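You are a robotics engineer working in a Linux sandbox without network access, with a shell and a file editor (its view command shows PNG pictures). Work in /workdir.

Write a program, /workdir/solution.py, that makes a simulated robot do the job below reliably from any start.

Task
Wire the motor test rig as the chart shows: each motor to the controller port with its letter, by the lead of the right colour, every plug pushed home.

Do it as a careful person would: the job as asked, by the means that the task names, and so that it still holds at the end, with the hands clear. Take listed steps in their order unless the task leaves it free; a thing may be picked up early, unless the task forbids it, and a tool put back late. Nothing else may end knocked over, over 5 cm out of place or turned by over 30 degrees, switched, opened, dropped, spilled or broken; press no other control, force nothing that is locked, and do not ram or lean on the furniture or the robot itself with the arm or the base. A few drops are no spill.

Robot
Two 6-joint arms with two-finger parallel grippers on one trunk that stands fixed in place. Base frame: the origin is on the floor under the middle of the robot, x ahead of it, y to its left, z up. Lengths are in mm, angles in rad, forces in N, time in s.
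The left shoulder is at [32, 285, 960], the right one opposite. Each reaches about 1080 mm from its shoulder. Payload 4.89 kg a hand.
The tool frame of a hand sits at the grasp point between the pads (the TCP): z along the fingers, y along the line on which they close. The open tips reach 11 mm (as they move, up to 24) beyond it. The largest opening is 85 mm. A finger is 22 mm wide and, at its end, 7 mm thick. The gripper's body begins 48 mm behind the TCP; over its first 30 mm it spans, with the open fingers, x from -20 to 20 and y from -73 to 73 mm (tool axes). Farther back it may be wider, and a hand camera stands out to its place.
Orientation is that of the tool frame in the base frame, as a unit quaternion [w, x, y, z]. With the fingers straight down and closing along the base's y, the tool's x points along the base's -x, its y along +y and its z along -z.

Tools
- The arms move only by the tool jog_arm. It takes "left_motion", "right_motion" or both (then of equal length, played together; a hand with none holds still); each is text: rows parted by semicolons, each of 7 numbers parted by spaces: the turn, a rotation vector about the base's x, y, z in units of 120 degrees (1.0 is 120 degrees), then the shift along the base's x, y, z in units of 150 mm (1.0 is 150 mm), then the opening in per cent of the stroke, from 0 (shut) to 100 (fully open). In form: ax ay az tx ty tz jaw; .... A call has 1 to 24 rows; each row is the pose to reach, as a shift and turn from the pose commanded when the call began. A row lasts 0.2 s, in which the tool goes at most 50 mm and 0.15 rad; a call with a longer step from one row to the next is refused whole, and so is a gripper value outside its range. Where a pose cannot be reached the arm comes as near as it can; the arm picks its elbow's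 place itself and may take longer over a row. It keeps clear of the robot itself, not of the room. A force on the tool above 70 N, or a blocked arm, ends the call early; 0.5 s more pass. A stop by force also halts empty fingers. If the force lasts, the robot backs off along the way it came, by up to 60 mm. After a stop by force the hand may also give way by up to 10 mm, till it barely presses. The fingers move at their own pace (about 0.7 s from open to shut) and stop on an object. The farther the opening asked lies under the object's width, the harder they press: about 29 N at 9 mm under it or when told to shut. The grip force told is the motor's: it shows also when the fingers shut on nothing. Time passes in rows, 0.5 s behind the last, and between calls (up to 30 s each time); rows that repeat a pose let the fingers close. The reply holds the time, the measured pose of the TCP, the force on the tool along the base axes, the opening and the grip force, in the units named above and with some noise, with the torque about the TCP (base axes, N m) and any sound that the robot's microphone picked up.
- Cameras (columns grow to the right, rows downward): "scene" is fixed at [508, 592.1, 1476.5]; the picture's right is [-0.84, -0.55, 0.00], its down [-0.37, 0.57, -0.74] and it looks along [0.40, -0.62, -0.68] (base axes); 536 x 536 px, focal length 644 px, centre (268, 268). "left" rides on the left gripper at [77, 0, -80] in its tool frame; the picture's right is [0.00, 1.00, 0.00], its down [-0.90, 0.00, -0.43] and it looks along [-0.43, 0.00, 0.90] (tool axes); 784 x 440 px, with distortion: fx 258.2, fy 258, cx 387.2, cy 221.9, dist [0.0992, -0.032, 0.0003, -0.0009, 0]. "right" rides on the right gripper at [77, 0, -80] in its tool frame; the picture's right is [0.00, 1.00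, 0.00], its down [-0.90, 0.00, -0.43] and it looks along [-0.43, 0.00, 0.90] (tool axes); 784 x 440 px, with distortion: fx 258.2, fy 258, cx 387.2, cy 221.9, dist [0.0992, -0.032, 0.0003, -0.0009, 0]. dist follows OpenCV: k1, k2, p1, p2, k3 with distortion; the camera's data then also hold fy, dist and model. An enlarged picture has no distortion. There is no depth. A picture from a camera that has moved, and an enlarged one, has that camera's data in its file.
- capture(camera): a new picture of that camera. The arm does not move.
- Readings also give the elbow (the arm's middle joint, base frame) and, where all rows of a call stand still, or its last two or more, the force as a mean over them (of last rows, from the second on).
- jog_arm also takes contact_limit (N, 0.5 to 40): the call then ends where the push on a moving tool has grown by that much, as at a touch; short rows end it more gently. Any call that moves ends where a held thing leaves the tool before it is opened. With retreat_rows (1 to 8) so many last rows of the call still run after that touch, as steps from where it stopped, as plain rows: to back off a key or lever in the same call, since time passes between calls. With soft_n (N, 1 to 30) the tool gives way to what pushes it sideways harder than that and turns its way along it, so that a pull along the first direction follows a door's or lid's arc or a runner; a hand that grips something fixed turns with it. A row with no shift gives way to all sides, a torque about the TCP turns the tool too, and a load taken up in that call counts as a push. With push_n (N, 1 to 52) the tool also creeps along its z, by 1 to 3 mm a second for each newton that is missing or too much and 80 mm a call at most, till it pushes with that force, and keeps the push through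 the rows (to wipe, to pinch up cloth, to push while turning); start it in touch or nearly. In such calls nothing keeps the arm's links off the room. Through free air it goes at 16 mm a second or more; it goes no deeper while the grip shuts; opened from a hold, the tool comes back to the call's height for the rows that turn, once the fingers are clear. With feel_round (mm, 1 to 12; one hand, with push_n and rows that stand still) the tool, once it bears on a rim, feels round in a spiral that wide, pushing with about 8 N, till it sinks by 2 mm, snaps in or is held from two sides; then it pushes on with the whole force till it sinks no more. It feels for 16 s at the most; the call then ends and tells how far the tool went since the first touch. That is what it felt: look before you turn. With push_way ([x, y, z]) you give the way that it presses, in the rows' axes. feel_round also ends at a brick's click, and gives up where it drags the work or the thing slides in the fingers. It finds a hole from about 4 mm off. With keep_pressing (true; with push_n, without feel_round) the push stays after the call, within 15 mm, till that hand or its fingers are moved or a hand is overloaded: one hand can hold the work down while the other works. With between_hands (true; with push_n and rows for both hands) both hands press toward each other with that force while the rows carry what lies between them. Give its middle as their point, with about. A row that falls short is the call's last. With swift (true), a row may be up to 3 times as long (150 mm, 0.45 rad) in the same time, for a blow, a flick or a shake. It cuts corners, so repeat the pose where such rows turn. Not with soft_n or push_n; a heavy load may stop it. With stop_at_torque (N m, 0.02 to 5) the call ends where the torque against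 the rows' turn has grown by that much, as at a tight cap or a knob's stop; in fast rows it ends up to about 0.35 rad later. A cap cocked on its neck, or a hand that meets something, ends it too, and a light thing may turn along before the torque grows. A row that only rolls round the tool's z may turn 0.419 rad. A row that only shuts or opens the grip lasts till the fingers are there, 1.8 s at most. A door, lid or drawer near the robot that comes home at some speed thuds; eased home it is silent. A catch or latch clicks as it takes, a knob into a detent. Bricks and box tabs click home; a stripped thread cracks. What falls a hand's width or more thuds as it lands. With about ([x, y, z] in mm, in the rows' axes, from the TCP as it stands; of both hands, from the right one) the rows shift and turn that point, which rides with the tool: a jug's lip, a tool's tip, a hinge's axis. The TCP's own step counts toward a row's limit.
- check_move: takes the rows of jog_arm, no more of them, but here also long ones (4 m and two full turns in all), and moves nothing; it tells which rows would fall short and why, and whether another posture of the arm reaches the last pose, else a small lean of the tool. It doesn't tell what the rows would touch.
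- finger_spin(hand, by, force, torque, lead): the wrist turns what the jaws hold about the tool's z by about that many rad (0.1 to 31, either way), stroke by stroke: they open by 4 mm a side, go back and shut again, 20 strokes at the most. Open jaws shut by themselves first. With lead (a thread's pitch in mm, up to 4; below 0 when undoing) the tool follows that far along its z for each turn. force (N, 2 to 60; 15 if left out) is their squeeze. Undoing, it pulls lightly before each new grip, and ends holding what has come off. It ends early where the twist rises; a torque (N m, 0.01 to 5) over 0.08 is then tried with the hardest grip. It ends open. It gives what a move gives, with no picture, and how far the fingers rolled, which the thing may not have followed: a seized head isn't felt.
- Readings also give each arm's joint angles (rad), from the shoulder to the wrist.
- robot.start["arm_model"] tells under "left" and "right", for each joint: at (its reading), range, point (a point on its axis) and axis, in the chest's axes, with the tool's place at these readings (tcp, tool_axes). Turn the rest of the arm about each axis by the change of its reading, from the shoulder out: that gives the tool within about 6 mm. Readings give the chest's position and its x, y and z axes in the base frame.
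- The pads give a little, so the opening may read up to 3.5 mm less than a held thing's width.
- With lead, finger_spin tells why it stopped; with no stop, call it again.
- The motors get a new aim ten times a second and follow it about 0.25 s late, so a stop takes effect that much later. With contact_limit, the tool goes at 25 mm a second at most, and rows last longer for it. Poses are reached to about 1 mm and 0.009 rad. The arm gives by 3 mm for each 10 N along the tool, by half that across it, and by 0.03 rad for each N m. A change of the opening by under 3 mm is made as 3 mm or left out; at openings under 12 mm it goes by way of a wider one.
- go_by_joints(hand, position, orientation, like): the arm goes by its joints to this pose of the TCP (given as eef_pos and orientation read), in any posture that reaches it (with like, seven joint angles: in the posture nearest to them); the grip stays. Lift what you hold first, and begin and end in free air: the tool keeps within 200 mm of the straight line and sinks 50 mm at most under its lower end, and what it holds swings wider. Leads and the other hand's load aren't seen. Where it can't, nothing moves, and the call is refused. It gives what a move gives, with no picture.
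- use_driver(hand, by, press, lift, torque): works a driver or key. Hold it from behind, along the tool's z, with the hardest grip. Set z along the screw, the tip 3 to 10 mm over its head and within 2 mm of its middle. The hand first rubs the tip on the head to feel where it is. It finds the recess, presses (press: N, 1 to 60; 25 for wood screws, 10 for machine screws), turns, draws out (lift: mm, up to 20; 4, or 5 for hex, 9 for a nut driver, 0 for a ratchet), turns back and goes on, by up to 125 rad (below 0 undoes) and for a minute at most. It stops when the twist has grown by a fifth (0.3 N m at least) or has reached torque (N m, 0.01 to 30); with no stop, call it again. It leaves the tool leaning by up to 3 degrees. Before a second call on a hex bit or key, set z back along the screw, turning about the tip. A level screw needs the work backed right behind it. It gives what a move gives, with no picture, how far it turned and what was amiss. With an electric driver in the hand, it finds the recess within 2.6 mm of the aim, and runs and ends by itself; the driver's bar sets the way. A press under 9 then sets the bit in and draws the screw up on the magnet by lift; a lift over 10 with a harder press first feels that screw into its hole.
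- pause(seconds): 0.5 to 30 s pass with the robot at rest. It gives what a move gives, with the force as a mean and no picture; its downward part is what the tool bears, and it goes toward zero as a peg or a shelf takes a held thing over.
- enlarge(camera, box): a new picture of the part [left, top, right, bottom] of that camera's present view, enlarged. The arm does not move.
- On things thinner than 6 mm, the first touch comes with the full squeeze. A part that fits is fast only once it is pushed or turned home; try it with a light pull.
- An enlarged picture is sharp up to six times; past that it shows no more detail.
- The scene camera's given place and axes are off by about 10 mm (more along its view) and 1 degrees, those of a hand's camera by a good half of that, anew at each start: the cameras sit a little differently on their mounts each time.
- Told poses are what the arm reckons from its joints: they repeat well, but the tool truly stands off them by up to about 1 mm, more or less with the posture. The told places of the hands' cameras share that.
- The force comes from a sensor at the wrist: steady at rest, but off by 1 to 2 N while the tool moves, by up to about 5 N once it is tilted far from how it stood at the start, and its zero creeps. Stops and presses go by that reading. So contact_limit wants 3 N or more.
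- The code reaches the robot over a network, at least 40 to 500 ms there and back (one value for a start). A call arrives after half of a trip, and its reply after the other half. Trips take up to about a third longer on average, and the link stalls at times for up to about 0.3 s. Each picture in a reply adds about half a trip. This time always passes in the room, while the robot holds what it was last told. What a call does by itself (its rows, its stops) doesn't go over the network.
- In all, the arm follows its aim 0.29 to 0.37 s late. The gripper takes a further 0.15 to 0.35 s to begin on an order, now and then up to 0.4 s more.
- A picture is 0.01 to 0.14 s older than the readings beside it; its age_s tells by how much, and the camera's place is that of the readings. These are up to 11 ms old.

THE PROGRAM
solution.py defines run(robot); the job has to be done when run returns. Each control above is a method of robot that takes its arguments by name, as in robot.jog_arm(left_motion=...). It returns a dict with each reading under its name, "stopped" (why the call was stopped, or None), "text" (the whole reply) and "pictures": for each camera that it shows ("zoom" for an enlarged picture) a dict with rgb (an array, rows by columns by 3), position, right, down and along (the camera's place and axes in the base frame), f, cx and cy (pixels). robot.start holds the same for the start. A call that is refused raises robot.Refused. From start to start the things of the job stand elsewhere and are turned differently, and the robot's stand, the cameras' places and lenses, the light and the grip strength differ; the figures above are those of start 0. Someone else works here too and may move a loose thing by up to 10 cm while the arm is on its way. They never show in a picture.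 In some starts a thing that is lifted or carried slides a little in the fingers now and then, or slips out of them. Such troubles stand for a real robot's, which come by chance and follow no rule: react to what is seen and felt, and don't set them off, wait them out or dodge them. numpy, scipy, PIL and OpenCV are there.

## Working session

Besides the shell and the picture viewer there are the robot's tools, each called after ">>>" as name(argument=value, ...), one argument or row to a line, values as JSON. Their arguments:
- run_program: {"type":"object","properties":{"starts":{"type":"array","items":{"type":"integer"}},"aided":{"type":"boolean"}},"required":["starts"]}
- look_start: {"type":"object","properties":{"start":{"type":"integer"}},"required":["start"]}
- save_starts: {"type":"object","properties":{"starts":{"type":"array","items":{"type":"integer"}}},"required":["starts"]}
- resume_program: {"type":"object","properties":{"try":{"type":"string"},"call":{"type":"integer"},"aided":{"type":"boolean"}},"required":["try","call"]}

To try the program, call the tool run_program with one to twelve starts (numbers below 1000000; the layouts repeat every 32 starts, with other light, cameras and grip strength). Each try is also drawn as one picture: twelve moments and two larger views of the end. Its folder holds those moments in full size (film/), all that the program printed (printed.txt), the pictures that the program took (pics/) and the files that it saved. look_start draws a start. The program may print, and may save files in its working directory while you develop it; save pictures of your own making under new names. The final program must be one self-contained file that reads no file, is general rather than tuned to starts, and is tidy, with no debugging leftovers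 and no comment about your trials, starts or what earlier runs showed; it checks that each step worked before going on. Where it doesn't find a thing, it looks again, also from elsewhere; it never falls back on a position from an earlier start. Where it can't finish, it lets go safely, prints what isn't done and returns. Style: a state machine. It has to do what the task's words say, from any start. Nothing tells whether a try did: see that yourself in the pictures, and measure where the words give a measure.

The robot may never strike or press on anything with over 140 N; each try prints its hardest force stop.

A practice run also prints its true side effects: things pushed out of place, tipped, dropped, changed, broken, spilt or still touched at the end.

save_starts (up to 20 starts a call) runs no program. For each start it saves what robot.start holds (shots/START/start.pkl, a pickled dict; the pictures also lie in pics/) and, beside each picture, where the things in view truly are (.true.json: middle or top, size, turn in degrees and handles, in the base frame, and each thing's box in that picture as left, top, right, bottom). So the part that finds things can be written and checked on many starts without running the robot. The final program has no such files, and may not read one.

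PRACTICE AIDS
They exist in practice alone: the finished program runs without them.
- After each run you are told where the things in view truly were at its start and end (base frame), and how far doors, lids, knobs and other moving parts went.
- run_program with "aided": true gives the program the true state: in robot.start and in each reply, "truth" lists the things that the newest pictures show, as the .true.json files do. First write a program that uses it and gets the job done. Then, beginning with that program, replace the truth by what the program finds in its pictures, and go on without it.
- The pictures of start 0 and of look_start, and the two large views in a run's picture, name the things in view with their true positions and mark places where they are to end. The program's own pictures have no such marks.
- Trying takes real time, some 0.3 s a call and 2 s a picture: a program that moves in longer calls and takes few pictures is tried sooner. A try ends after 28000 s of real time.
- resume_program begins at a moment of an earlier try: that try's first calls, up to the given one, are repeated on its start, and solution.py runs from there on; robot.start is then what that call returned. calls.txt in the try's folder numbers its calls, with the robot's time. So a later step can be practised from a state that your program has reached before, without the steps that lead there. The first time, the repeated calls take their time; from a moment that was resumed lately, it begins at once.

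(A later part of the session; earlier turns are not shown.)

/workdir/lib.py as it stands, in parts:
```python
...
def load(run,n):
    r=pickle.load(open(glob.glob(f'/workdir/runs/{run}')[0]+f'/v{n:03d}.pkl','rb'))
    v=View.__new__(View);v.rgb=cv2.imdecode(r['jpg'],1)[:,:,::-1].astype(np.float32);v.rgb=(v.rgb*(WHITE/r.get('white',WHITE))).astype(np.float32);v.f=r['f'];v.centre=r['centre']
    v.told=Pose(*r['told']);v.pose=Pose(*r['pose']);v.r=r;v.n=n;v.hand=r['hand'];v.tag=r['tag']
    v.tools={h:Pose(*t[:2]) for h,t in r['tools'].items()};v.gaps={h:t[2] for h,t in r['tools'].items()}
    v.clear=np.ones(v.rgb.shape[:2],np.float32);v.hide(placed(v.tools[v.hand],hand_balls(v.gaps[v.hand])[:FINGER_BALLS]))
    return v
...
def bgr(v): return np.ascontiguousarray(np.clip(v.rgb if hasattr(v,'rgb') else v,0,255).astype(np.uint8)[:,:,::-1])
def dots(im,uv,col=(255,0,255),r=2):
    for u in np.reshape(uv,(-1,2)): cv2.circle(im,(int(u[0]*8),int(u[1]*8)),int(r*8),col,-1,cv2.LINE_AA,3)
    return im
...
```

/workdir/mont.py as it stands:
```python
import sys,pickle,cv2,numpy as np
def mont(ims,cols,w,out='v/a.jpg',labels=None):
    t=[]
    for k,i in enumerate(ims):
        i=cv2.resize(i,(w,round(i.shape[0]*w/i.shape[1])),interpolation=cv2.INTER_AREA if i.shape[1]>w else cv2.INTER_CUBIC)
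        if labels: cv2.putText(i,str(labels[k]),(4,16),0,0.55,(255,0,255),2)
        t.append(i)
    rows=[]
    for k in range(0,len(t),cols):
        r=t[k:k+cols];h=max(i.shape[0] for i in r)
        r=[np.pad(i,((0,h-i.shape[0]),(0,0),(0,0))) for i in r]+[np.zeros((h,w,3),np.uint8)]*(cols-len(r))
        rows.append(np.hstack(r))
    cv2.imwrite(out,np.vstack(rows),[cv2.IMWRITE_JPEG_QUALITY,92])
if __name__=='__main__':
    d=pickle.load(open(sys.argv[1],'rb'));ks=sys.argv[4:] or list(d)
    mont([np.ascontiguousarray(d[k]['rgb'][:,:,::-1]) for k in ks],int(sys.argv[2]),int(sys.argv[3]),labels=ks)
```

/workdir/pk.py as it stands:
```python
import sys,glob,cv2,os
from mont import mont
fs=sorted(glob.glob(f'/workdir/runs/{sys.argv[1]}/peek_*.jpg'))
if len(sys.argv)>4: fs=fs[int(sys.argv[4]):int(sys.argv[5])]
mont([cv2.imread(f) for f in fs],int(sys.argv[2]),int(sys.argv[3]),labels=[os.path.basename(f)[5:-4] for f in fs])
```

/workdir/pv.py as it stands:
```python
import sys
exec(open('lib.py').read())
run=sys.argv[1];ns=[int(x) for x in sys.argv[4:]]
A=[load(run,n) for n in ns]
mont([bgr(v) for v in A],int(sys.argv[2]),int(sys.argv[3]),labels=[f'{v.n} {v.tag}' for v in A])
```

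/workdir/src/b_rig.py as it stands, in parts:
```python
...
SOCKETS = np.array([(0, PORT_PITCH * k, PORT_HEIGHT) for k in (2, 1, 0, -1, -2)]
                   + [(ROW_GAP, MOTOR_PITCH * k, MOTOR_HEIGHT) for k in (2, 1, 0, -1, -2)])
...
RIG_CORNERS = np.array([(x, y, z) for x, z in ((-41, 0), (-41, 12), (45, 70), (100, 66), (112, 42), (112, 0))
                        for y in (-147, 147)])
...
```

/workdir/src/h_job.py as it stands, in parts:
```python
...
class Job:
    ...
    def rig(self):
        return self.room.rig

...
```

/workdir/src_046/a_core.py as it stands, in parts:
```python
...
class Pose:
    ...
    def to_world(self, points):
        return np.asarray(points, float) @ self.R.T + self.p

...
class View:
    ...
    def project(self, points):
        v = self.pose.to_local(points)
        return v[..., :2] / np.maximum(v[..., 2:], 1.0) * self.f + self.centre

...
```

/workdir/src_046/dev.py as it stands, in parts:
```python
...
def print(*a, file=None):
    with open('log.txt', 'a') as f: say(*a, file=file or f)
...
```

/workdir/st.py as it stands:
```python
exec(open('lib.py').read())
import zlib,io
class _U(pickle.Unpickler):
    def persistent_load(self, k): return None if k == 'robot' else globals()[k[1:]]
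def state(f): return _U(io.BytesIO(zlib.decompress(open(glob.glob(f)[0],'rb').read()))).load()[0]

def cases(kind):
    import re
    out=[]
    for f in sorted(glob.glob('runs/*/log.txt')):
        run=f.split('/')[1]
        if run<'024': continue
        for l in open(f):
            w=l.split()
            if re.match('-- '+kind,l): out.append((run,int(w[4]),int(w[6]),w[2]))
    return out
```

```bash
cd /workdir && sed -n '/^-- take_second yellow/,$p' runs/051_start59/log.txt | cut -c1-230 | head -70; python3 pk.py 051_start59 4 400
```

```text
-- take_second yellow call 309 pic 65 t 571.9
plug fit 1.5145226882382923 (array([0.72, 0.84]), array([ 0.13,  0.17, -0.  , -0.2 ]))
plug p=[-0.21 -0.24 -0.61] tilt=2.9 nose=[-0.04  0.02 -1.  ] wide_az=-9.1
close fit [0.71 0.84 0.77] [-0.01  0.07 -0.01] [ 0.04 -0.2   0.23]
gap 10.0
-- plug_port yellow call 321 pic 68 t 592.6
rig [-0.16 -0.01  0.  ] 0.054043896244550894 [2 3 4 7]
pushed 12 {} [0.26 0.4  5.8 ] [-5.9 -2.2 14.3] []
pushed 22 {} [0.24 0.37 5.76] [-7.4 -3.7 21.8] []
pushed 30 {} [0.08 0.29 5.64] [-11.1  -1.8  29.8] []
pushed 38 {} [-0.75  0.38  2.44] [-12.1  -1.4  30.3] []
pushed 46 {} [-1.45  0.33 -4.45] [-14.1  -0.6  37.9] []
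pushed 3 {} [-1.59  0.49 -4.3 ] [-7.8 -4.1  6.1] []
pushed 10 {'feel_round': 5} [-4.31  2.19 -4.27] [-10.3   0.    6.4] ['the left tool went since the first touch: [-3.6, 0.8, -0.2]']
pushed 14 {} [-4.3   2.11 -4.2 ] [-11.2  -3.4  14.1] []
pushed 23 {} [-4.28  2.15 -4.34] [-14.3  -1.7  22.5] []
pushed 31 {} [-4.28  2.06 -4.39] [-14.5  -1.9  29.9] []
pushed 39 {} [-4.19  2.09 -4.31] [-15.1  -1.6  37.8] []
pushed 46 {} [-4.09  2.21 -4.33] [-15.9  -1.   45.6] []
pushed 1 {} [-4.25  2.13 -4.39] [-11.9  -2.9   5.7] []
SETBACK yellow ['plug_port', 'push_home'] the yellow plug did not snap home
-- recover yellow call 342 pic 69 t 636.0
-- plug_port yellow call 344 pic 69 t 638.7
rig [-2.65  0.85  0.  ] -0.6990946422039185 [2 3 4 7]
pushed 12 {} [ 0.06  0.36 -2.56] [-3.5 -2.9  4.6] []
pushed 22 {} [ 0.02  0.34 -2.77] [-7.7  0.1 22.1] []
pushed 30 {} [-0.46 -0.14 -2.88] [-8.2  0.1 29.7] []
pushed 38 {} [-0.27  0.36 -4.34] [-9.7 -1.2 36.3] []
pushed 46 {} [-0.25  0.34 -4.39] [-10.4  -1.3  45.8] []
pushed 3 {} [-0.56  0.35 -4.37] [-6.  -0.6  5.3] []
pushed 10 {'feel_round': 5} [-2.98  2.27 -4.08] [-9.4  3.3  8.7] ['the left tool went since the first touch: [-3.4, 0.9, -0.3]']
pushed 14 {} [-2.69  2.   -4.34] [-9.8  0.4 12.6] []
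pushed 23 {} [-2.7   1.98 -4.37] [-10.1   1.   22.3] []
pushed 31 {} [-2.64  1.95 -4.4 ] [-13.5   3.   30.4] []
pushed 39 {} [-2.47  2.   -4.4 ] [-14.3   3.3  38.2] []
pushed 46 {} [-2.53  2.22 -4.41] [-14.4   3.7  45.8] []
pushed 1 {} [-2.52  1.9  -4.66] [-9.9  2.4  4.7] []
SETBACK yellow ['plug_port', 'push_home'] the yellow plug did not snap home
-- recover yellow call 365 pic 70 t 681.9
-- plug_port yellow call 367 pic 70 t 684.6
rig [-0.99  1.59  0.  ] -0.37425902689741175 [2 3 4 7]
pushed 12 {} [-0.92  0.17 -4.57] [-3.  -2.1  3.4] []
pushed 22 {} [-0.85  0.16 -4.62] [-8.9 -1.8 20.8] []
pushed 30 {} [-0.88  0.16 -4.64] [-9.  -1.7 30.8] []
pushed 38 {} [-0.75  0.11 -4.54] [-9.5 -1.9 38.4] []
pushed 46 {} [-0.78  0.11 -4.56] [-10.6  -1.4  45.5] []
pushed 3 {} [-0.92  0.11 -4.47] [-6.7 -3.   5.2] []
pushed 10 {'feel_round': 5} [-0.16  0.18 -4.38] [-4.6 -0.8  7.9] ['the left tool went since the first touch: [0.2, -0.5, -0.2]']
pushed 14 {} [-0.07 -0.01 -4.55] [-8.1 -2.4 15.5] []
pushed 23 {} [ 0.01  0.05 -4.58] [-9.5 -1.9 23.1] []
pushed 31 {} [ 0.03  0.03 -4.62] [-9.7 -1.5 30.7] []
pushed 39 {} [-0.08 -0.01 -4.64] [-11.6  -1.2  39.2] []
pushed 46 {} [ 0.05 -0.08 -4.65] [-10.9  -1.9  47. ] []
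pushed 1 {} [ 0.28 -0.09 -4.34] [-4.6 -1.4  2.5] []
SETBACK yellow ['plug_port', 'push_home'] the yellow plug did not snap home
```

```bash
cd /workdir && cat > k28.py <<'E'
import glob,re,sys
for d in sorted(glob.glob(f'runs/{sys.argv[1]}_*')):
    out=[];cur=None
    for l in open(d+'/log.txt'):
        if l.startswith('-- plug_'): cur=[l.split()[1][5]+l.split()[2][0]];out.append(cur)
        m=re.match(r'pushed (\d+) (\{.*?\}) \[(.*?)\] \[(.*?)\] (.*)',l)
        if m and m[1]!='1': cur.append(f"{m[1]}{'s' if len(m[2])>2 else ''}:{float(m[3].split()[2]):.1f}"+('!' if 'snap' in m[5] else ''))
    print(d[5:],' | '.join(' '.join(c) for c in out if len(c)>1))
E
python3 k28.py 051; ls runs/051_start59/peek*
```

```text
051_start34 mg 12:6.7 22:2.9 30:0.7! | pg 12:5.8 22:5.5 30:5.5 38:-0.5! | my 12:7.2 22:4.4 30:1.0! | py 12:3.6 22:0.3! | mr 12:6.0 22:4.8 30:-0.3! | pr 12:5.1 22:1.1! | mw 12:6.7 22:6.0 30:6.0 38:0.8! | pw 12:7.6 22:7.2 3:7.3 10s:5.4 14:5.0 23:1.0! | mb 12:2.7 22:0.1 30:-0.1 38:-0.6 46:-9.8 3:-9.4 10s:-24.8 14:-25.2 23:-26.6 31:-27.5 39:-28.9 46:-29.7
051_start36 mg 12:-0.6! | pg 12:6.0 22:0.7! | my 12:0.3! | py 12:5.6 22:0.3! | mr 12:6.5 22:6.4 3:6.4 10s:5.1 14:0.9! | pr 12:6.1 22:3.5 30:-0.3! | mw 12:6.0 22:-0.1! | pw 12:7.3 22:7.0 3:6.9 10s:1.0! | mb 12:-0.3! | pb 12:6.4 22:3.9 30:0.5!
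051_start37 mg 12:5.3 22:-0.1! | pg 12:-0.2! | my 12:7.5 22:2.8! | py 12:6.5 22:6.3 30:6.3 38:0.1! | mr 12:6.2 22:2.7 30:-0.0! | pr 12:0.4! | mw 12:6.8 22:0.8! | pw 12:7.8 22:1.7! | mb 12:6.0 22:4.8 30:-0.6! | pb 12:2.3 22:0.4!
051_start39 mg 12:4.2 22:-0.2! | pg 12:6.8 22:6.6 3:6.8 10s:3.4 14:3.3 23:0.0!
051_start41 mg 12:5.5 22:1.1! | pg 12:0.8! | my 12:2.4 22:0.2! | py 12:0.5! | mr 12:5.1 22:1.9 30:0.1! | pr 12:1.1! | mw 12:4.5 22:1.0! | pw 12:1.0! | mb 12:5.5 22:1.8 30:-0.4! | pb 12:7.0 22:6.9 3:4.2 10s:2.9 14:1.0!
051_start42 mg 12:7.3 22:7.3 3:7.4 10s:5.0 14:4.9 23:1.6! | pg 12:1.5 22:-0.2! | my 12:6.4 22:6.5 3:6.4 10s:4.3 14:4.3 23:0.2! | py 12:1.9! | mr 12:5.9 22:0.3! | pr 12:6.2 22:0.7! | mw 12:8.1 22:7.9 3:6.6 10s:5.2 14:5.2 23:2.2! | pw 12:7.6 22:7.5 3:7.5 10s:4.9 14:4.6 23:1.6! | mb 12:6.4 22:6.4 3:6.5 10s:4.6 14:4.7 23:0.9! | pb 12:6.4 22:6.2 30:6.0 38:5.9 46:-5.2!
051_start45 mg 12:6.1 22:5.7 30:0.0! | pg 12:6.5 22:6.3 30:6.1 38:-1.0!
051_start47 mg 12:1.7 22:-0.6! | pg 12:0.2! | my 12:4.7 22:0.4! | py 12:0.4! | mr 12:3.2 22:-0.5! | pr 12:0.4! | mw 12:6.0 22:1.8! | pw 12:6.7 22:0.5! | mb 12:4.1 22:-0.1! | pb 12:3.9 22:0.5!
051_start52 mg 12:5.6 22:0.2! | pg 12:2.9 22:-0.4! | my 12:5.7 22:5.3 30:-0.1! | py 12:6.1 22:6.0 30:5.9 38:5.9 46:-3.6!
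051_start53 mg 12:4.9 22:-0.2! | pg 12:3.3 22:0.2! | my 12:7.3 22:7.3 3:7.3 10s:3.6 14:1.2!
051_start59 mg 12:2.7! | pg 12:5.7 22:0.8! | my 12:7.6 22:7.4 3:7.5 10s:5.7 14:5.7 23:2.5 31:0.6! | py 12:5.8 22:5.8 30:5.6 38:2.4 46:-4.5 3:-4.3 10s:-4.3 14:-4.2 23:-4.3 31:-4.4 39:-4.3 46:-4.3 | py 12:-2.6 22:-2.8 30:-2.9 38:-4.3 46:-4.4 3:-4.4 10s:-4.1 14:-4.3 23:-4.4 31:-4.4 39:-4.4 46:-4.4 | py 12:-4.6 22:-4.6 30:-4.6 38:-4.5 46:-4.6 3:-4.5 10s:-4.4 14:-4.5 23:-4.6 31:-4.6 39:-4.6 46:-4.7
051_start63 mg 12:2.0! | pg 12:3.8 22:0.3! | my 12:3.8 22:1.3! | py 12:5.7 22:5.6 30:5.7 38:5.5 46:-2.9! | mr 12:3.2 22:0.9! | pr 12:6.1 22:0.4!
runs/051_start59/peek_115_plug_port.jpg
runs/051_start59/peek_168_fail.jpg
runs/051_start59/peek_197_fail.jpg
runs/051_start59/peek_226_fail.jpg
runs/051_start59/peek_342_fail.jpg
runs/051_start59/peek_365_fail.jpg
runs/051_start59/peek_388_fail.jpg
```

```bash
cd /workdir && cat > k29.py <<'E'
import glob,re,sys
import numpy as np
np.set_printoptions(precision=1,suppress=True)
for d in sorted(glob.glob(f'runs/{sys.argv[1]}_*')):
    out=[];cur=None
    for l in open(d+'/log.txt'):
        if l.startswith('-- plug_'): cur=[l.split()[1][5]+l.split()[2][0]];out.append(cur)
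        m=re.match(r'pushed (\d+) (\{.*?\}) \[(.*?)\] \[(.*?)\] (.*)',l)
        if m: cur.append((int(m[1]),len(m[2])>2,np.array(m[3].split(),float),np.array(m[4].split(),float),'snap' in m[5]))
    for c in out:
        if len(c)<2: continue
        hard=any(x[0]>=38 for x in c[1:]); sp=any(x[1] for x in c[1:])
        if (hard or sp or len(sys.argv)>2) and any(x[4] for x in c[1:]):
            print(d[9:],c[0],'hard' if hard else 'spir' if sp else 'easy','first',c[1][2],c[1][3],'second',c[2][2],c[2][3],'end',c[-1][2],c[-1][3])
E
python3 k29.py 051; grep -A22 "plug_motor blue" runs/051_start34/log.txt | head -30 | cut -c1-200;  grep -B22 -m1 "plug_motor blue" runs/051_start34/log.txt | cut -c1-200
```

```text
start34 pg hard first [0.5 0.3 5.8] [-1.9  2.8 16.8] second [0.2 0.2 5.5] [-3.1  2.2 21.6] end [ 0.  -0.1 -0.6] [-1.5  1.5  2.4]
start34 mw hard first [0.5 0.5 6.7] [-1.   0.5  9. ] second [0.1 0.9 6. ] [-5.1 -0.4 20.3] end [ 60.2 129.2  24.9] [ 1.  -0.6  0.1]
start34 pw spir first [ 0.3 -0.2  7.6] [-2.1  4.3 16.2] second [-0.  -0.1  7.2] [-3.8  3.5 22.7] end [-1.2  0.1  1. ] [ 2.2 -3.1  1.6]
start36 mr spir first [ 0.6 -0.4  6.5] [-0.9 -2.6 16.4] second [ 0.6 -0.4  6.4] [-3.1 -1.9 20.9] end [ 59.7 -72.7  23.8] [4.2 0.8 0.1]
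start36 pw spir first [ 0.7 -0.1  7.3] [-2.6 -2.  12.1] second [ 0.3 -0.1  7. ] [-4.9 -2.5 20.1] end [-0.4 -0.4  1.1] [-1.  -2.7  1.7]
start37 py hard first [0.1 0.2 6.5] [-6.9  0.9 17.5] second [-0.1  0.1  6.3] [-6.7  0.7 21.3] end [0.  0.2 0.2] [-3.9  0.4  2.8]
start39 pg spir first [-0.1  0.7  6.8] [-2.2 -1.3  8.5] second [-0.2  0.5  6.6] [-4.6 -0.3 21.5] end [-0.9 -0.6  0. ] [-6.1  1.7  1.5]
start41 pb spir first [-0.1  0.1  7. ] [-8.5  1.4 17.3] second [-0.1  0.1  6.9] [-9.8  0.8 22.2] end [-1.   0.1  0.9] [ 2.6 -7.2  0.5]
start42 mg spir first [1.  0.5 7.3] [-2.5  1.6 11.1] second [1.  0.6 7.3] [-5.   1.7 21.2] end [  57.5 -150.5   24.4] [ 2.9 -7.1  1.3]
start42 my spir first [0.3 0.5 6.4] [-5.8  2.5  8.8] second [0.3 0.6 6.5] [-9.2  2.9 21.6] end [ 59.6 -20.7  24.2] [-1.7  0.7 -0.7]
start42 mw spir first [0.5 0.2 8.1] [-4.8  0.1 10.7] second [0.8 0.3 7.9] [-7.2 -0.1 21.2] end [ 59.7 129.8  25. ] [4.7 6.4 1.5]
start42 pw spir first [ 0.1 -0.4  7.6] [-1.8  1.  16.3] second [ 0.  -0.4  7.5] [-3.4  0.1 22.7] end [-0.6 -0.5  1.6] [7.6 0.4 1.4]
start42 mb spir first [0.7 0.3 6.4] [-2.2  1.  10.4] second [0.7 0.4 6.4] [-5.2  0.4 21.7] end [ 60.1 114.2  24.1] [-2.3  0.3 -1. ]
start42 pb hard first [ 0.2 -0.2  6.4] [-1.5  0.6 15.8] second [-0.1 -0.2  6.2] [-3.6 -0.2 22.3] end [ 0.4 -0.3 -5.2] [ 0.5 -0.3  3.6]
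start45 pg hard first [-0.4  0.6  6.5] [-4.3  0.8 12.5] second [-0.4  0.5  6.3] [-8.7  1.8 22.4] end [ 0.2  0.3 -0.9] [-3.2  1.4  4.5]
start52 py hard first [ 0.2 -0.3  6.1] [ 2.   0.2 13.5] second [ 0.1 -0.2  6. ] [-0.6  0.1 22.5] end [ 0.2 -0.2 -3.5] [ 4.6 -0.4  3.1]
start53 my spir first [0.6 0.4 7.3] [-5.3 -1.  17.6] second [0.6 0.4 7.3] [-6.3 -1.8 22. ] end [ 60.2 -23.2  25. ] [-2.7 -0.8  0.5]
start59 my spir first [ 0.3 -0.4  7.6] [-3.2 -2.8 15.8] second [ 0.5 -0.3  7.4] [-4.  -3.  21.1] end [ 60.7 -20.4  24.6] [ 1.6 -3.4  0.8]
start63 py hard first [ 0.5 -0.3  5.7] [-2.1 -0.2 13.9] second [ 0.3 -0.3  5.6] [-2.5  0.5 21.6] end [ 0.5 -0.3 -2.7] [ 1.4 -1.6  3.7]
-- plug_motor blue call 424 pic 87 t 835.8
rig [0. 0. 0.] 0.0 []
rig [0. 0. 0.] 0.0 []
rig [0. 0. 0.] 0.0 []
pushed 12 {} [ 0.31 -0.18  2.73] [ 0.9 -0.8  2.1] []
pushed 22 {} [ 0.37 -0.2   0.08] [-3.7 -2.1 19.9] []
pushed 30 {} [ 0.47 -0.16 -0.07] [-5.2 -3.  29.4] []
pushed 38 {} [ 0.34  0.17 -0.55] [-5.2 -2.  37.2] []
pushed 46 {} [ 0.31  5.26 -9.81] [-3.5  9.1 31.3] []
pushed 3 {} [ 0.23  5.22 -9.42] [1.7 9.8 5.2] []
pushed 10 {'feel_round': 5} [  1.25  17.   -24.83] [ 0.4 -1.2  2.3] ['the left tool went since the first touch: [0.9, 13.8, -16.3]', 'stopped in row 3 (left hand): it sank and bears again, or is held 
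pushed 14 {} [  1.72  17.86 -25.22] [-0.2  1.4 11.3] []
pushed 23 {} [  1.85  18.95 -26.56] [-1.4  3.8 21. ] []
pushed 31 {} [  1.83  20.16 -27.54] [-2.1  6.6 28.7] []
pushed 39 {} [  2.35  21.47 -28.88] [-3.7  8.3 35. ] []
pushed 46 {} [  2.5   21.96 -29.72] [-5.  10.3 42.6] []
pushed 1 {} [  2.39  21.48 -28.17] [1.4 9.  4.9] []
SETBACK blue ['plug_motor', 'push_home'] the blue plug did not snap home
-- recover blue call 448 pic 90 t 882.7
-- let_hang blue call 453 pic 90 t 893.3
-- pinch_second blue call 454 pic 90 t 899.0
plug fit 1.4645490317262224 (array([0.83, 0.74]), array([-0.06,  0.5 , -0.3 , -0.41]))
plug p=[-6.32  2.29 12.08] tilt=20.9 nose=[ 0.05  0.35 -0.93] wide_az=44.3
--
-- plug_motor blue call 478 pic 95 t 948.8
SETBACK blue ['plug_motor', 'together'] the two arms have no free way
-- recover blue call 479 pic 95 t 948.8
-- let_hang blue call 485 pic 95 t 964.5
-- pinch_second blue call 486 pic 95 t 966.4
plug fit 1.4990534729730358 (array([0.85, 0.77]), array([-0.04,  0.46, -0.28, -0.36]))
pushed 23 {} [-1.32  0.04  1.04] [-0.2 -0.8 15.2] ['heard: snap']
pushed 1 {} [-1.23  0.09  1.03] [ 2.2 -3.1  1.6] []
-- choose_lead white call 375 pic 77 t 737.2
lead 269 False []
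-- pick_cord blue call 377 pic 78 t 740.9
touch 1.453056330400841 lean 0.0 [ 127.61 -273.66    2.  ]
-- lift_lead blue call 384 pic 79 t 752.4
-- unhook blue call 385 pic 79 t 756.5
-- take_first blue call 385 pic 79 t 756.5
plug fit 1.524697327703477 (array([0.73, 0.89]), array([-0.1 ,  0.08,  0.16,  0.  ]))
plug p=[ -1.09 -19.69 -14.48] tilt=11.9 nose=[-0.12 -0.17 -0.98] wide_az=-102.9
close fit [0.72 0.85 0.86] [-0.4   0.27  0.26] [ 0.19  0.18 -0.6 ]
gap 15.3
-- let_hang blue call 397 pic 82 t 778.3
-- pinch_second blue call 401 pic 82 t 787.8
plug fit 1.538119918473879 (array([0.72, 0.84]), array([-0.1 ,  0.64, -0.47, -0.53]))
plug p=[-12.44 -18.36   6.88] tilt=5.7 nose=[-0.04  0.09 -0.99] wide_az=-114.0
swing (-30, array([0, 0, 0]))
plug fit 1.270917450087982 (array([0.76, 0.63]), array([ 0.58, -1.11,  0.53,  1.14]))
plug p=[-0.34 -2.41 -3.2 ] tilt=6.5 nose=[ 0.01  0.11 -0.99] wide_az=-144.9
close fit [0.6  0.66 0.73] [0.33 0.38 0.33] [-0.09  1.06  2.37]
gap 15.3
-- plug_motor blue call 424 pic 87 t 835.8
```

```bash
cd /workdir && grep -n "^rig\|^-- plug" runs/051_start34/log.txt | cut -c1-150; awk '$0 ~ /^#(3[6-9][0-9]|4[0-2][0-9]) /' runs/051_start34/moves.txt | cut -c1-200; python3 pv.py 051_start34 3 520 76 77 87 88 89 72
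```

```text
23:-- plug_motor green call 70 pic 23 t 137.2
24:rig [-0.51 -0.54  0.  ] 0.0 [9]
34:-- plug_port green call 95 pic 27 t 185.2
35:rig [0.8  0.45 0.  ] 0.06654924920821853 [0 1 2 3 4 5 8]
59:-- plug_motor yellow call 156 pic 39 t 301.6
60:rig [-0.58 -0.23  0.  ] -0.07830192689394405 [4 8]
70:-- plug_port yellow call 181 pic 43 t 349.9
71:rig [0.33 0.26 0.  ] -0.05839127410779001 [0 2 3 4 5 7]
95:-- plug_motor red call 248 pic 56 t 479.7
96:rig [-0.3   0.21  0.  ] 0.16321449184023193 [2 4 7]
106:-- plug_port red call 273 pic 60 t 529.1
107:rig [ 0.36 -0.06  0.  ] -0.12956385426037964 [0 2 5]
128:-- plug_motor white call 330 pic 72 t 639.1
129:rig [0.03 0.09 0.  ] 0.04079957453496 [2 4 6]
140:-- plug_port white call 356 pic 76 t 689.9
141:rig [-0.3  -0.24  0.  ] -0.05364229393401362 [2 4]
169:-- plug_motor blue call 424 pic 87 t 835.8
170:rig [0. 0. 0.] 0.0 []
171:rig [0. 0. 0.] 0.0 []
172:rig [0. 0. 0.] 0.0 []
197:-- plug_motor blue call 478 pic 95 t 948.8
209:-- plug_motor blue call 509 pic 100 t 1014.3
#360 696.3 rt1927 go<move<plug_port<steps left 5 [657.5 144.  836.9] [657.  143.6 837.4] F [-0.3  3.   0.2] gap 9.9   
#361 697.8 rt1933 go<move<settle<push_home left 3 [657.5 144.  831.9] [657.2 143.8 831.9] F [1.  3.  0.3] gap 9.9   
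#362 699.3 rt1941 go<move<settle<push_home left 3 [657.9 144.2 832. ] [657.9 144.2 832.3] F [ 0.2  3.  -0.1] gap 9.9   
#363 700.8 rt1950 press<push_home<plug_port<steps left 3 [657.9 144.2 832. ] [657.4 143.9 829.4] F [-2.1  4.3 16.2] gap 9.9 {'push_n': 12, 'push_way': [0, 0, -1]}  
#364 702.3 rt1957 press<push_home<plug_port<steps left 3 [657.4 143.9 829.4] [656.9 144.  828.9] F [-3.8  3.5 22.7] gap 9.9 {'push_n': 22, 'push_way': [0, 0, -1]}  
#365 703.8 rt1965 press<push_home<plug_port<steps left 3 [656.9 144.  828.9] [657.4 143.9 829.2] F [0.8 2.5 3.9] gap 9.9 {'push_n': 3, 'push_way': [0, 0, -1]}  
#366 721.0 rt2064 press<feel_for_slot<push_home<plug_port left 3 [657.4 143.9 829.2] [653.7 144.4 826.5] F [ 0.5 -0.9  8.2] gap 9.9 {'push_n': 10, 'push_way': [0, 0, -1], 'feel_round': 5}  ['the left 
#367 722.5 rt2071 go<move<feel_for_slot<push_home left 3 [656.2 144.2 827.8] [656.4 144.5 827.1] F [ 1.  -1.5  6.4] gap 9.9   
#368 724.0 rt2076 press<push_home<plug_port<steps left 3 [656.2 144.2 827.8] [656.2 144.4 826.9] F [-1.4 -0.2 14.2] gap 9.9 {'push_n': 14, 'push_way': [0, 0, -1]}  
#369 725.5 rt2083 press<push_home<plug_port<steps left 3 [656.2 144.4 826.9] [656.  144.2 822.9] F [-0.2 -0.8 15.2] gap 9.9 {'push_n': 23, 'push_way': [0, 0, -1]}  ['heard: snap']
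#370 727.0 rt2089 press<push_home<plug_port<steps left 3 [656.  144.2 822.9] [656.4 144.3 823. ] F [ 2.2 -3.1  1.6] gap 9.9 {'push_n': 1, 'push_way': [0, 0, -1]}  
#371 729.3 rt2098 jaws<let_go<plug_port<steps left 3 [656.4 144.3 823. ] [656.3 144.3 823. ] F [ 0.   2.2 -0.2] gap 20.7   
#372 732.0 rt2112 feel<let_go<plug_port<steps left 9 [622.9 145.5 853.2] [622.5 147.  852.2] F [ 0.2  3.1 -0.6] gap 20.7 {'contact_limit': 4.0}  
#373 734.5 rt2124 go<move<let_go<plug_port left 8 [548.8 148.1 920.2] [548.  149.5 919.5] F [ 0.   2.4 -0.5] gap 20.7   
#374 737.2 rt2127 go<move<travel<plug_port left 8 [ 469.8  400.  1039.1] [ 469.1  401.6 1038.6] F [0.4 1.7 0.3] gap 20.7   
#376 740.9 rt2131 go<move<travel<look_from right 12 [768.1 -59.6 992.7] [767.4 -59.6 992.2] F [ 0.   0.1 -1.3] gap 84.9   
#378 744.1 rt2137 go<move<travel<grip_cord right 8 [790.9 -60.9 817.8] [790.7 -60.6 817.6] F [ 0.3  0.3 -0.7] gap 14.7   
#380 746.1 rt2139 go<move<grip_cord<pick_cord right 3 [790.9 -60.9 783.8] [790.5 -60.8 783.5] F [-0.1  0.1 -0.8] gap 14.7   
#381 747.7 rt2140 feel<grip_cord<pick_cord<steps right 4 [790.9 -60.9 764.8] [790.5 -60.5 774.3] F [ 0.2  0.  -0.2] gap 14.7 {'contact_limit': 4.0} stopped in row 4 (right hand): the force on the tool
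#382 748.8 rt2141 go<move<grip_cord<pick_cord right 1 [790.5 -60.5 775. ] [790.6 -60.8 775.4] F [ 0.1  0.2 -0.5] gap 14.7   
#383 750.7 rt2145 jaws<grip_cord<pick_cord<steps right 3 [790.5 -60.5 775. ] [790.6 -60.8 775.2] F [-0.1  0.  -0.7] gap 3.3   
#384 752.4 rt2149 go<move<pick_cord<steps right 4 [790.5 -60.5 820. ] [790.5 -60.5 819.7] F [ 0.2  0.  -1.7] gap 3.3   
#385 756.5 rt2164 go<move<travel<lift_lead right 16 [ 684.8  -80.  1099.1] [ 684.7  -81.  1099.2] F [-0.2  0.  -1.3] gap 3.3   
#386 758.4 rt2170 go<move<take_hanging<take_first right 5 [ 684.8  -80.  1106.1] [ 684.7  -80.3 1106. ] F [-0.3 -0.3 -1.5] gap 3.3   
#387 760.2 rt2177 go<move<take_hanging<take_first right 5 [ 684.8  -80.  1113.1] [ 684.8  -80.4 1113.4] F [-0.2  0.3 -1.3] gap 3.3   
#388 763.8 rt2189 go<move<travel<look_from left 13 [ 662.4   52.1 1074.6] [ 661.7   52.7 1073.7] F [0.5 0.7 1.2] gap 60.0   
#390 767.1 rt2201 go<move<travel<look_from left 10 [ 542.4  -12.7 1118.8] [ 541.7  -11.7 1118.8] F [0.6 2.3 0.4] gap 60.0   
#391 769.0 rt2208 go<move<travel<look_from left 5 [ 584.9  -20.1 1063.6] [ 584.5  -18.1 1063.2] F [-0.4  2.4 -0.2] gap 60.0   
#393 771.9 rt2217 go<move<travel<grasp_plug left 6 [661.9 -40.3 970.4] [660.9 -38.6 969.7] F [0.1 2.8 0.8] gap 34.8   
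#395 774.9 rt2228 go<move<settle<grasp_plug left 8 [689.8 -54.3 931.9] [689.2 -52.7 931.4] F [-0.3  2.6  0.7] gap 34.8   
#396 776.4 rt2233 go<move<settle<grasp_plug left 3 [690.4 -55.9 932.4] [690.1 -54.5 931.5] F [-0.1  2.3  1.2] gap 34.8   
#397 778.3 rt2239 jaws<grasp_plug<take_hanging<take_first left 3 [690.4 -55.9 932.4] [690.2 -54.5 931.6] F [-0.3  1.8  0.8] gap 15.3   
#398 781.3 rt2248 go<together<let_hang<steps left 10 [ 657.8  -51.7 1064.7] [ 657.4  -50.1 1064. ] F [0.6 2.2 0.7] gap 15.3   
#398 781.3 rt2248 go<together<let_hang<steps right 10 [ 632.5 -173.7 1090. ] [ 632.5 -173.8 1089.7] F [-0.1  1.1 -1.2] gap 3.3   
#399 784.2 rt2257 go<together<let_hang<steps left 10 [ 705.1  -47.4 1196.9] [ 704.4  -45.4 1196.3] F [ 0.5 -1.3  1.1] gap 15.3   
#399 784.2 rt2257 go<together<let_hang<steps right 10 [ 660.1 -167.4 1066.9] [ 660.3 -167.8 1067.2] F [-0.5  1.4 -1.2] gap 3.3   
#400 786.2 rt2264 jaws<let_hang<steps<run right 3 [ 660.1 -167.4 1066.9] [ 660.3 -167.8 1067.3] F [-0.6  1.  -1.2] gap 44.4   
#401 787.8 rt2271 go<move<let_hang<steps right 3 [ 630.1 -237.4 1096.9] [ 629.8 -238.  1096.6] F [-0.2  1.1 -1.3] gap 44.7   
#402 789.7 rt2279 go<move<take_hanging<pinch_second left 5 [ 705.1  -47.4 1203.9] [ 704.   -45.9 1203.2] F [ 0.5 -0.9  1.6] gap 15.3   
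#403 791.5 rt2284 go<move<take_hanging<pinch_second left 5 [ 705.1  -47.4 1210.9] [ 704.2  -46.  1210.6] F [ 0.8 -1.2  1.5] gap 15.3   
#404 797.3 rt2291 go<move<travel<look_from right 24 [ 585.  -123.5 1134.2] [ 584.8 -124.  1134.1] F [-0.2  1.3 -1.1] gap 60.9   
#406 800.6 rt2297 go<move<travel<look_from right 10 [ 510.2    9.6 1193.6] [ 509.7    9.1 1193.5] F [ 0.1  1.1 -1.7] gap 60.9   
#407 802.5 rt2300 go<move<travel<look_from right 5 [ 546.1    0.  1134.2] [ 545.8   -0.3 1134.3] F [-0.3  1.1 -1.2] gap 60.3   
#409 806.0 rt2307 go<move<travel<take_hanging right 9 [ 469.8 -300.  1039.1] [ 469.5 -300.  1039.4] F [ 0.7  0.6 -1.3] gap 60.9   
#410 808.2 rt2315 go<move<travel<take_hanging left 6 [ 699.2  -74.8 1210.9] [ 698.8  -73.1 1210.3] F [ 0.5 -3.4  1.8] gap 14.7   
#411 810.1 rt2321 go<move<take_hanging<pinch_second left 5 [ 699.2  -74.8 1217.9] [ 698.6  -73.  1217.4] F [ 1.  -2.5  1.6] gap 14.7   
#412 812.0 rt2325 go<move<take_hanging<pinch_second left 5 [ 699.2  -74.8 1224.9] [ 698.4  -73.1 1224.3] F [ 1.1 -3.6  1.2] gap 14.7   
#413 814.6 rt2329 go<move<travel<look_from right 9 [ 589.3 -124.6 1170.3] [ 589.6 -124.8 1170.1] F [-0.7  0.7 -1.2] gap 60.9   
#415 816.7 rt2334 go<move<travel<look_from right 3 [ 571.  -146.4 1234.2] [ 570.8 -146.8 1234.1] F [-0.2  1.3 -1.1] gap 60.9   
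#416 819.6 rt2341 go<move<travel<look_from right 10 [ 530.8  -18.8 1234.2] [ 530.5  -19.3 1234.5] F [ 0.2  0.3 -1.5] gap 60.9   
#417 821.5 rt2343 go<move<travel<look_from right 5 [ 558.3  -26.1 1170.3] [ 558.5  -26.4 1170.7] F [-0.2  0.6 -1.5] gap 60.3   
#419 827.3 rt2363 go<move<travel<grasp_plug right 21 [ 725.  -162.3 1008.8] [ 725.  -162.7 1008.8] F [-2.8  2.4  0.7] gap 35.7   
#420 829.2 rt2368 go<move<travel<grasp_plug right 5 [ 687.7 -106.7  988.5] [ 687.  -107.4  988.1] F [-2.7  2.2  0.4] gap 35.7   
#422 832.2 rt2375 go<move<settle<grasp_plug right 8 [661.9 -66.1 974.2] [661.5 -66.5 973.9] F [-2.6  2.1  0.7] gap 35.7   
#423 833.7 rt2377 go<move<settle<grasp_plug right 3 [662.3 -65.7 974.5] [662.4 -65.9 974.1] F [-2.5  1.8  0.4] gap 35.7   
#424 835.8 rt2380 jaws<grasp_plug<take_hanging<pinch_second right 3 [662.3 -65.7 974.5] [662.4 -65.9 974.1] F [-2.7  2.2  0.4] gap 15.3   
#425 841.7 rt2403 go<together<plug_motor<steps left 24 [732.7 335.5 974.8] [732.2 336.9 974.2] F [ 1.  -1.5  1.8] gap 14.7   
#425 841.7 rt2403 go<together<plug_motor<steps right 24 [596.8 203.8 903.8] [597.3 203.4 903.9] F [-2.5  2.7  0.4] gap 14.7   
#427 843.6 rt2415 go<move<check_rig<plug_motor left 3 [707.7 360.5 989.8] [707.2 361.8 989.4] F [ 0.6 -2.2  1.6] gap 14.7   
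#429 845.6 rt2428 go<move<check_rig<plug_motor left 3 [707.7 320.5 989.8] [706.7 321.9 989.5] F [-0.2 -1.2  1.5] gap 14.7   
```

View /workdir/v/a.jpg

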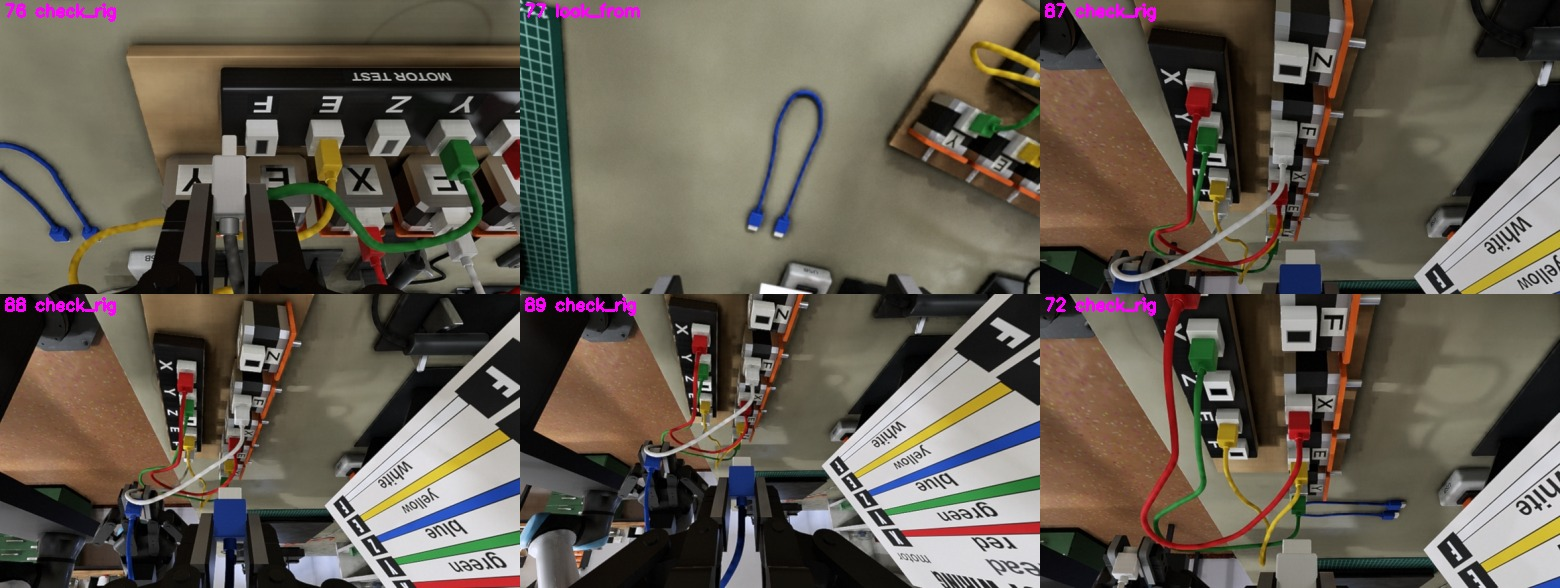

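```bash
cd /workdir && cat > k30.py <<'E'
exec(open('st.py').read())
run='051_start34'
job=state(f'runs/{run}/state_424_plug_motor.bin')
ims=[];ns=(77,78,79,80,82,83,85,86,87)
for n in ns:
    v=load(run,n); im=bgr(v)
    dots(im,v.project(job.rig.to_world(np.vstack([SOCKETS,RIG_CORNERS[:4]]))),r=2.5)
    ims.append(im)
mont(ims,3,600,labels=ns)
E
python3 k30.py; ls runs/051_start34/peek*; ls runs/051_start34/film
```

```text
runs/051_start34/peek_112_plug_port.jpg
runs/051_start34/peek_195_plug_port.jpg
runs/051_start34/peek_287_plug_port.jpg
runs/051_start34/peek_375_plug_port.jpg
runs/051_start34/peek_448_fail.jpg
runs/051_start34/peek_479_fail.jpg
runs/051_start34/peek_510_fail.jpg
runs/051_start34/peek_526_fail.jpg
runs/051_start34/peek_533_fail.jpg
runs/051_start34/peek_540_fail.jpg
00_0s.png
01_41s.png
02_81s.png
03_119s.png
04_174s.png
05_240s.png
06_374s.png
07_518s.png
08_679s.png
09_801s.png
10_938s.png
11_1088s.png
```

View /workdir/v/a.jpg

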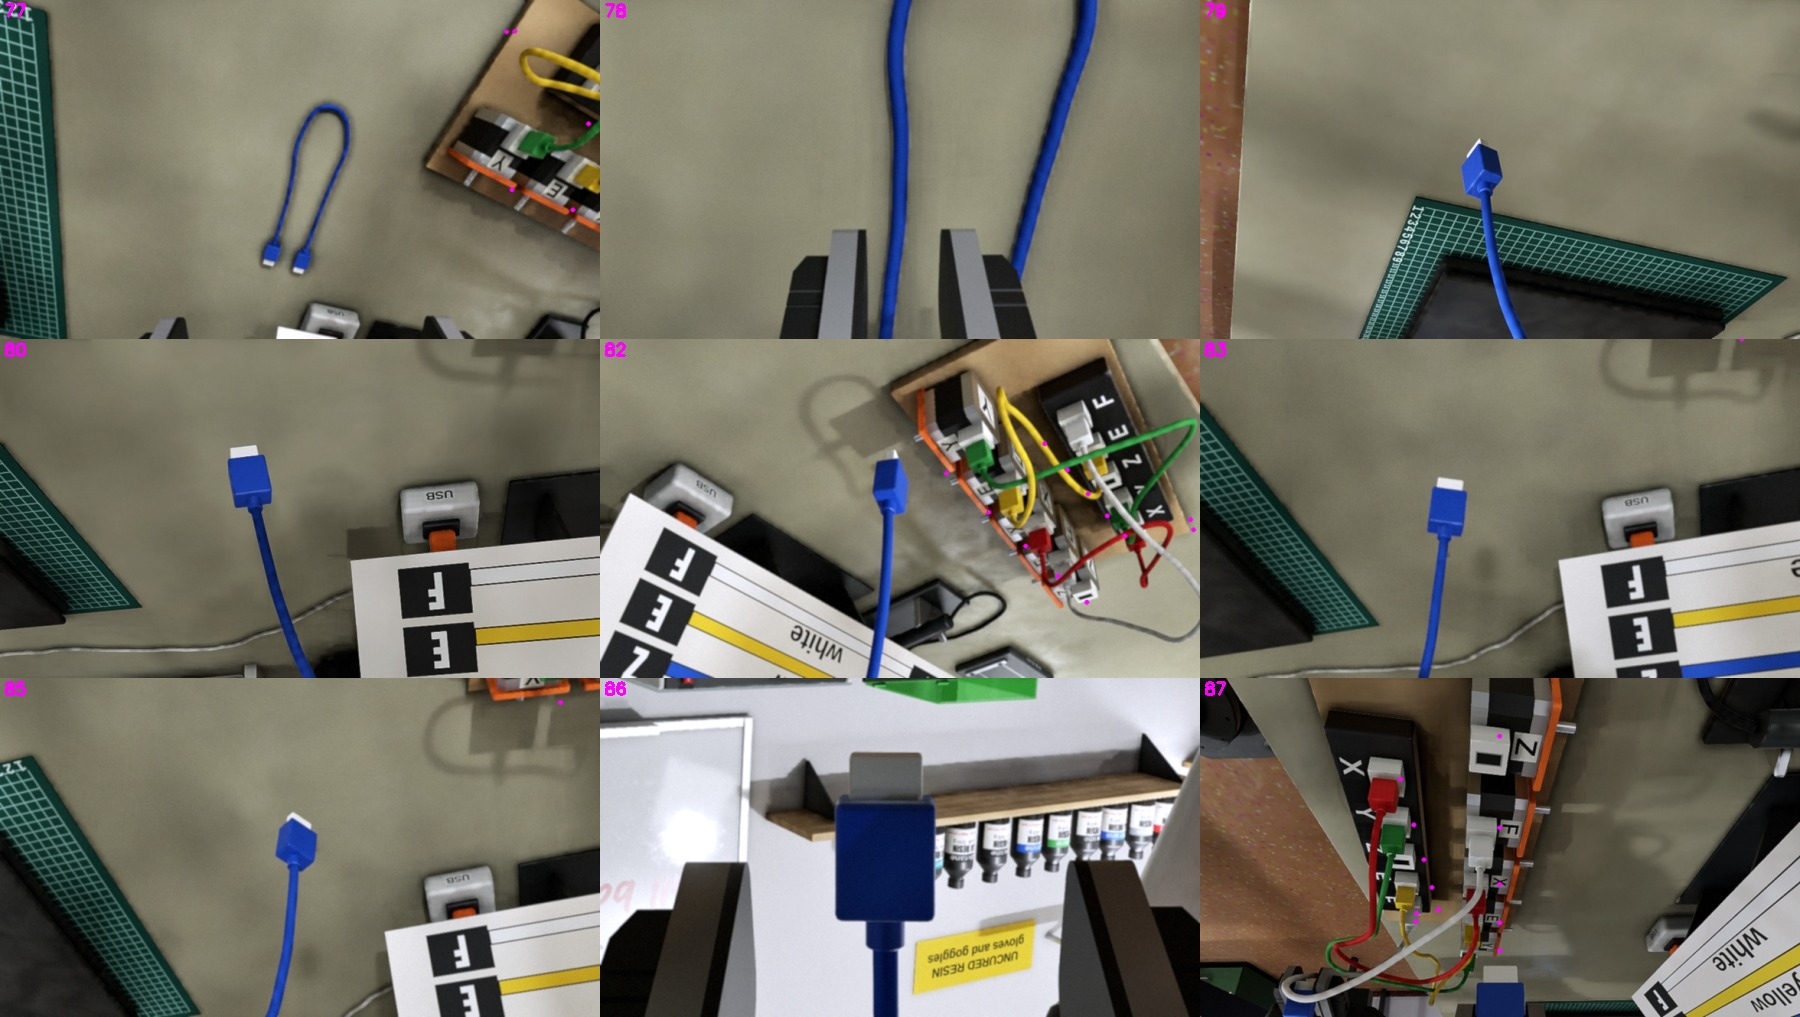

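```bash
cd /workdir && python3 -c "
import cv2
from mont import mont
import glob
fs=['runs/051_start34/peek_%s.jpg'%n for n in ('287_plug_port','375_plug_port','448_fail')]
ims=[cv2.imread(f) for f in fs]
import numpy as np
cv2.imwrite('v/b.jpg',np.hstack([cv2.resize(i,(536,536)) for i in ims]))"
```

```text
(no output)
```

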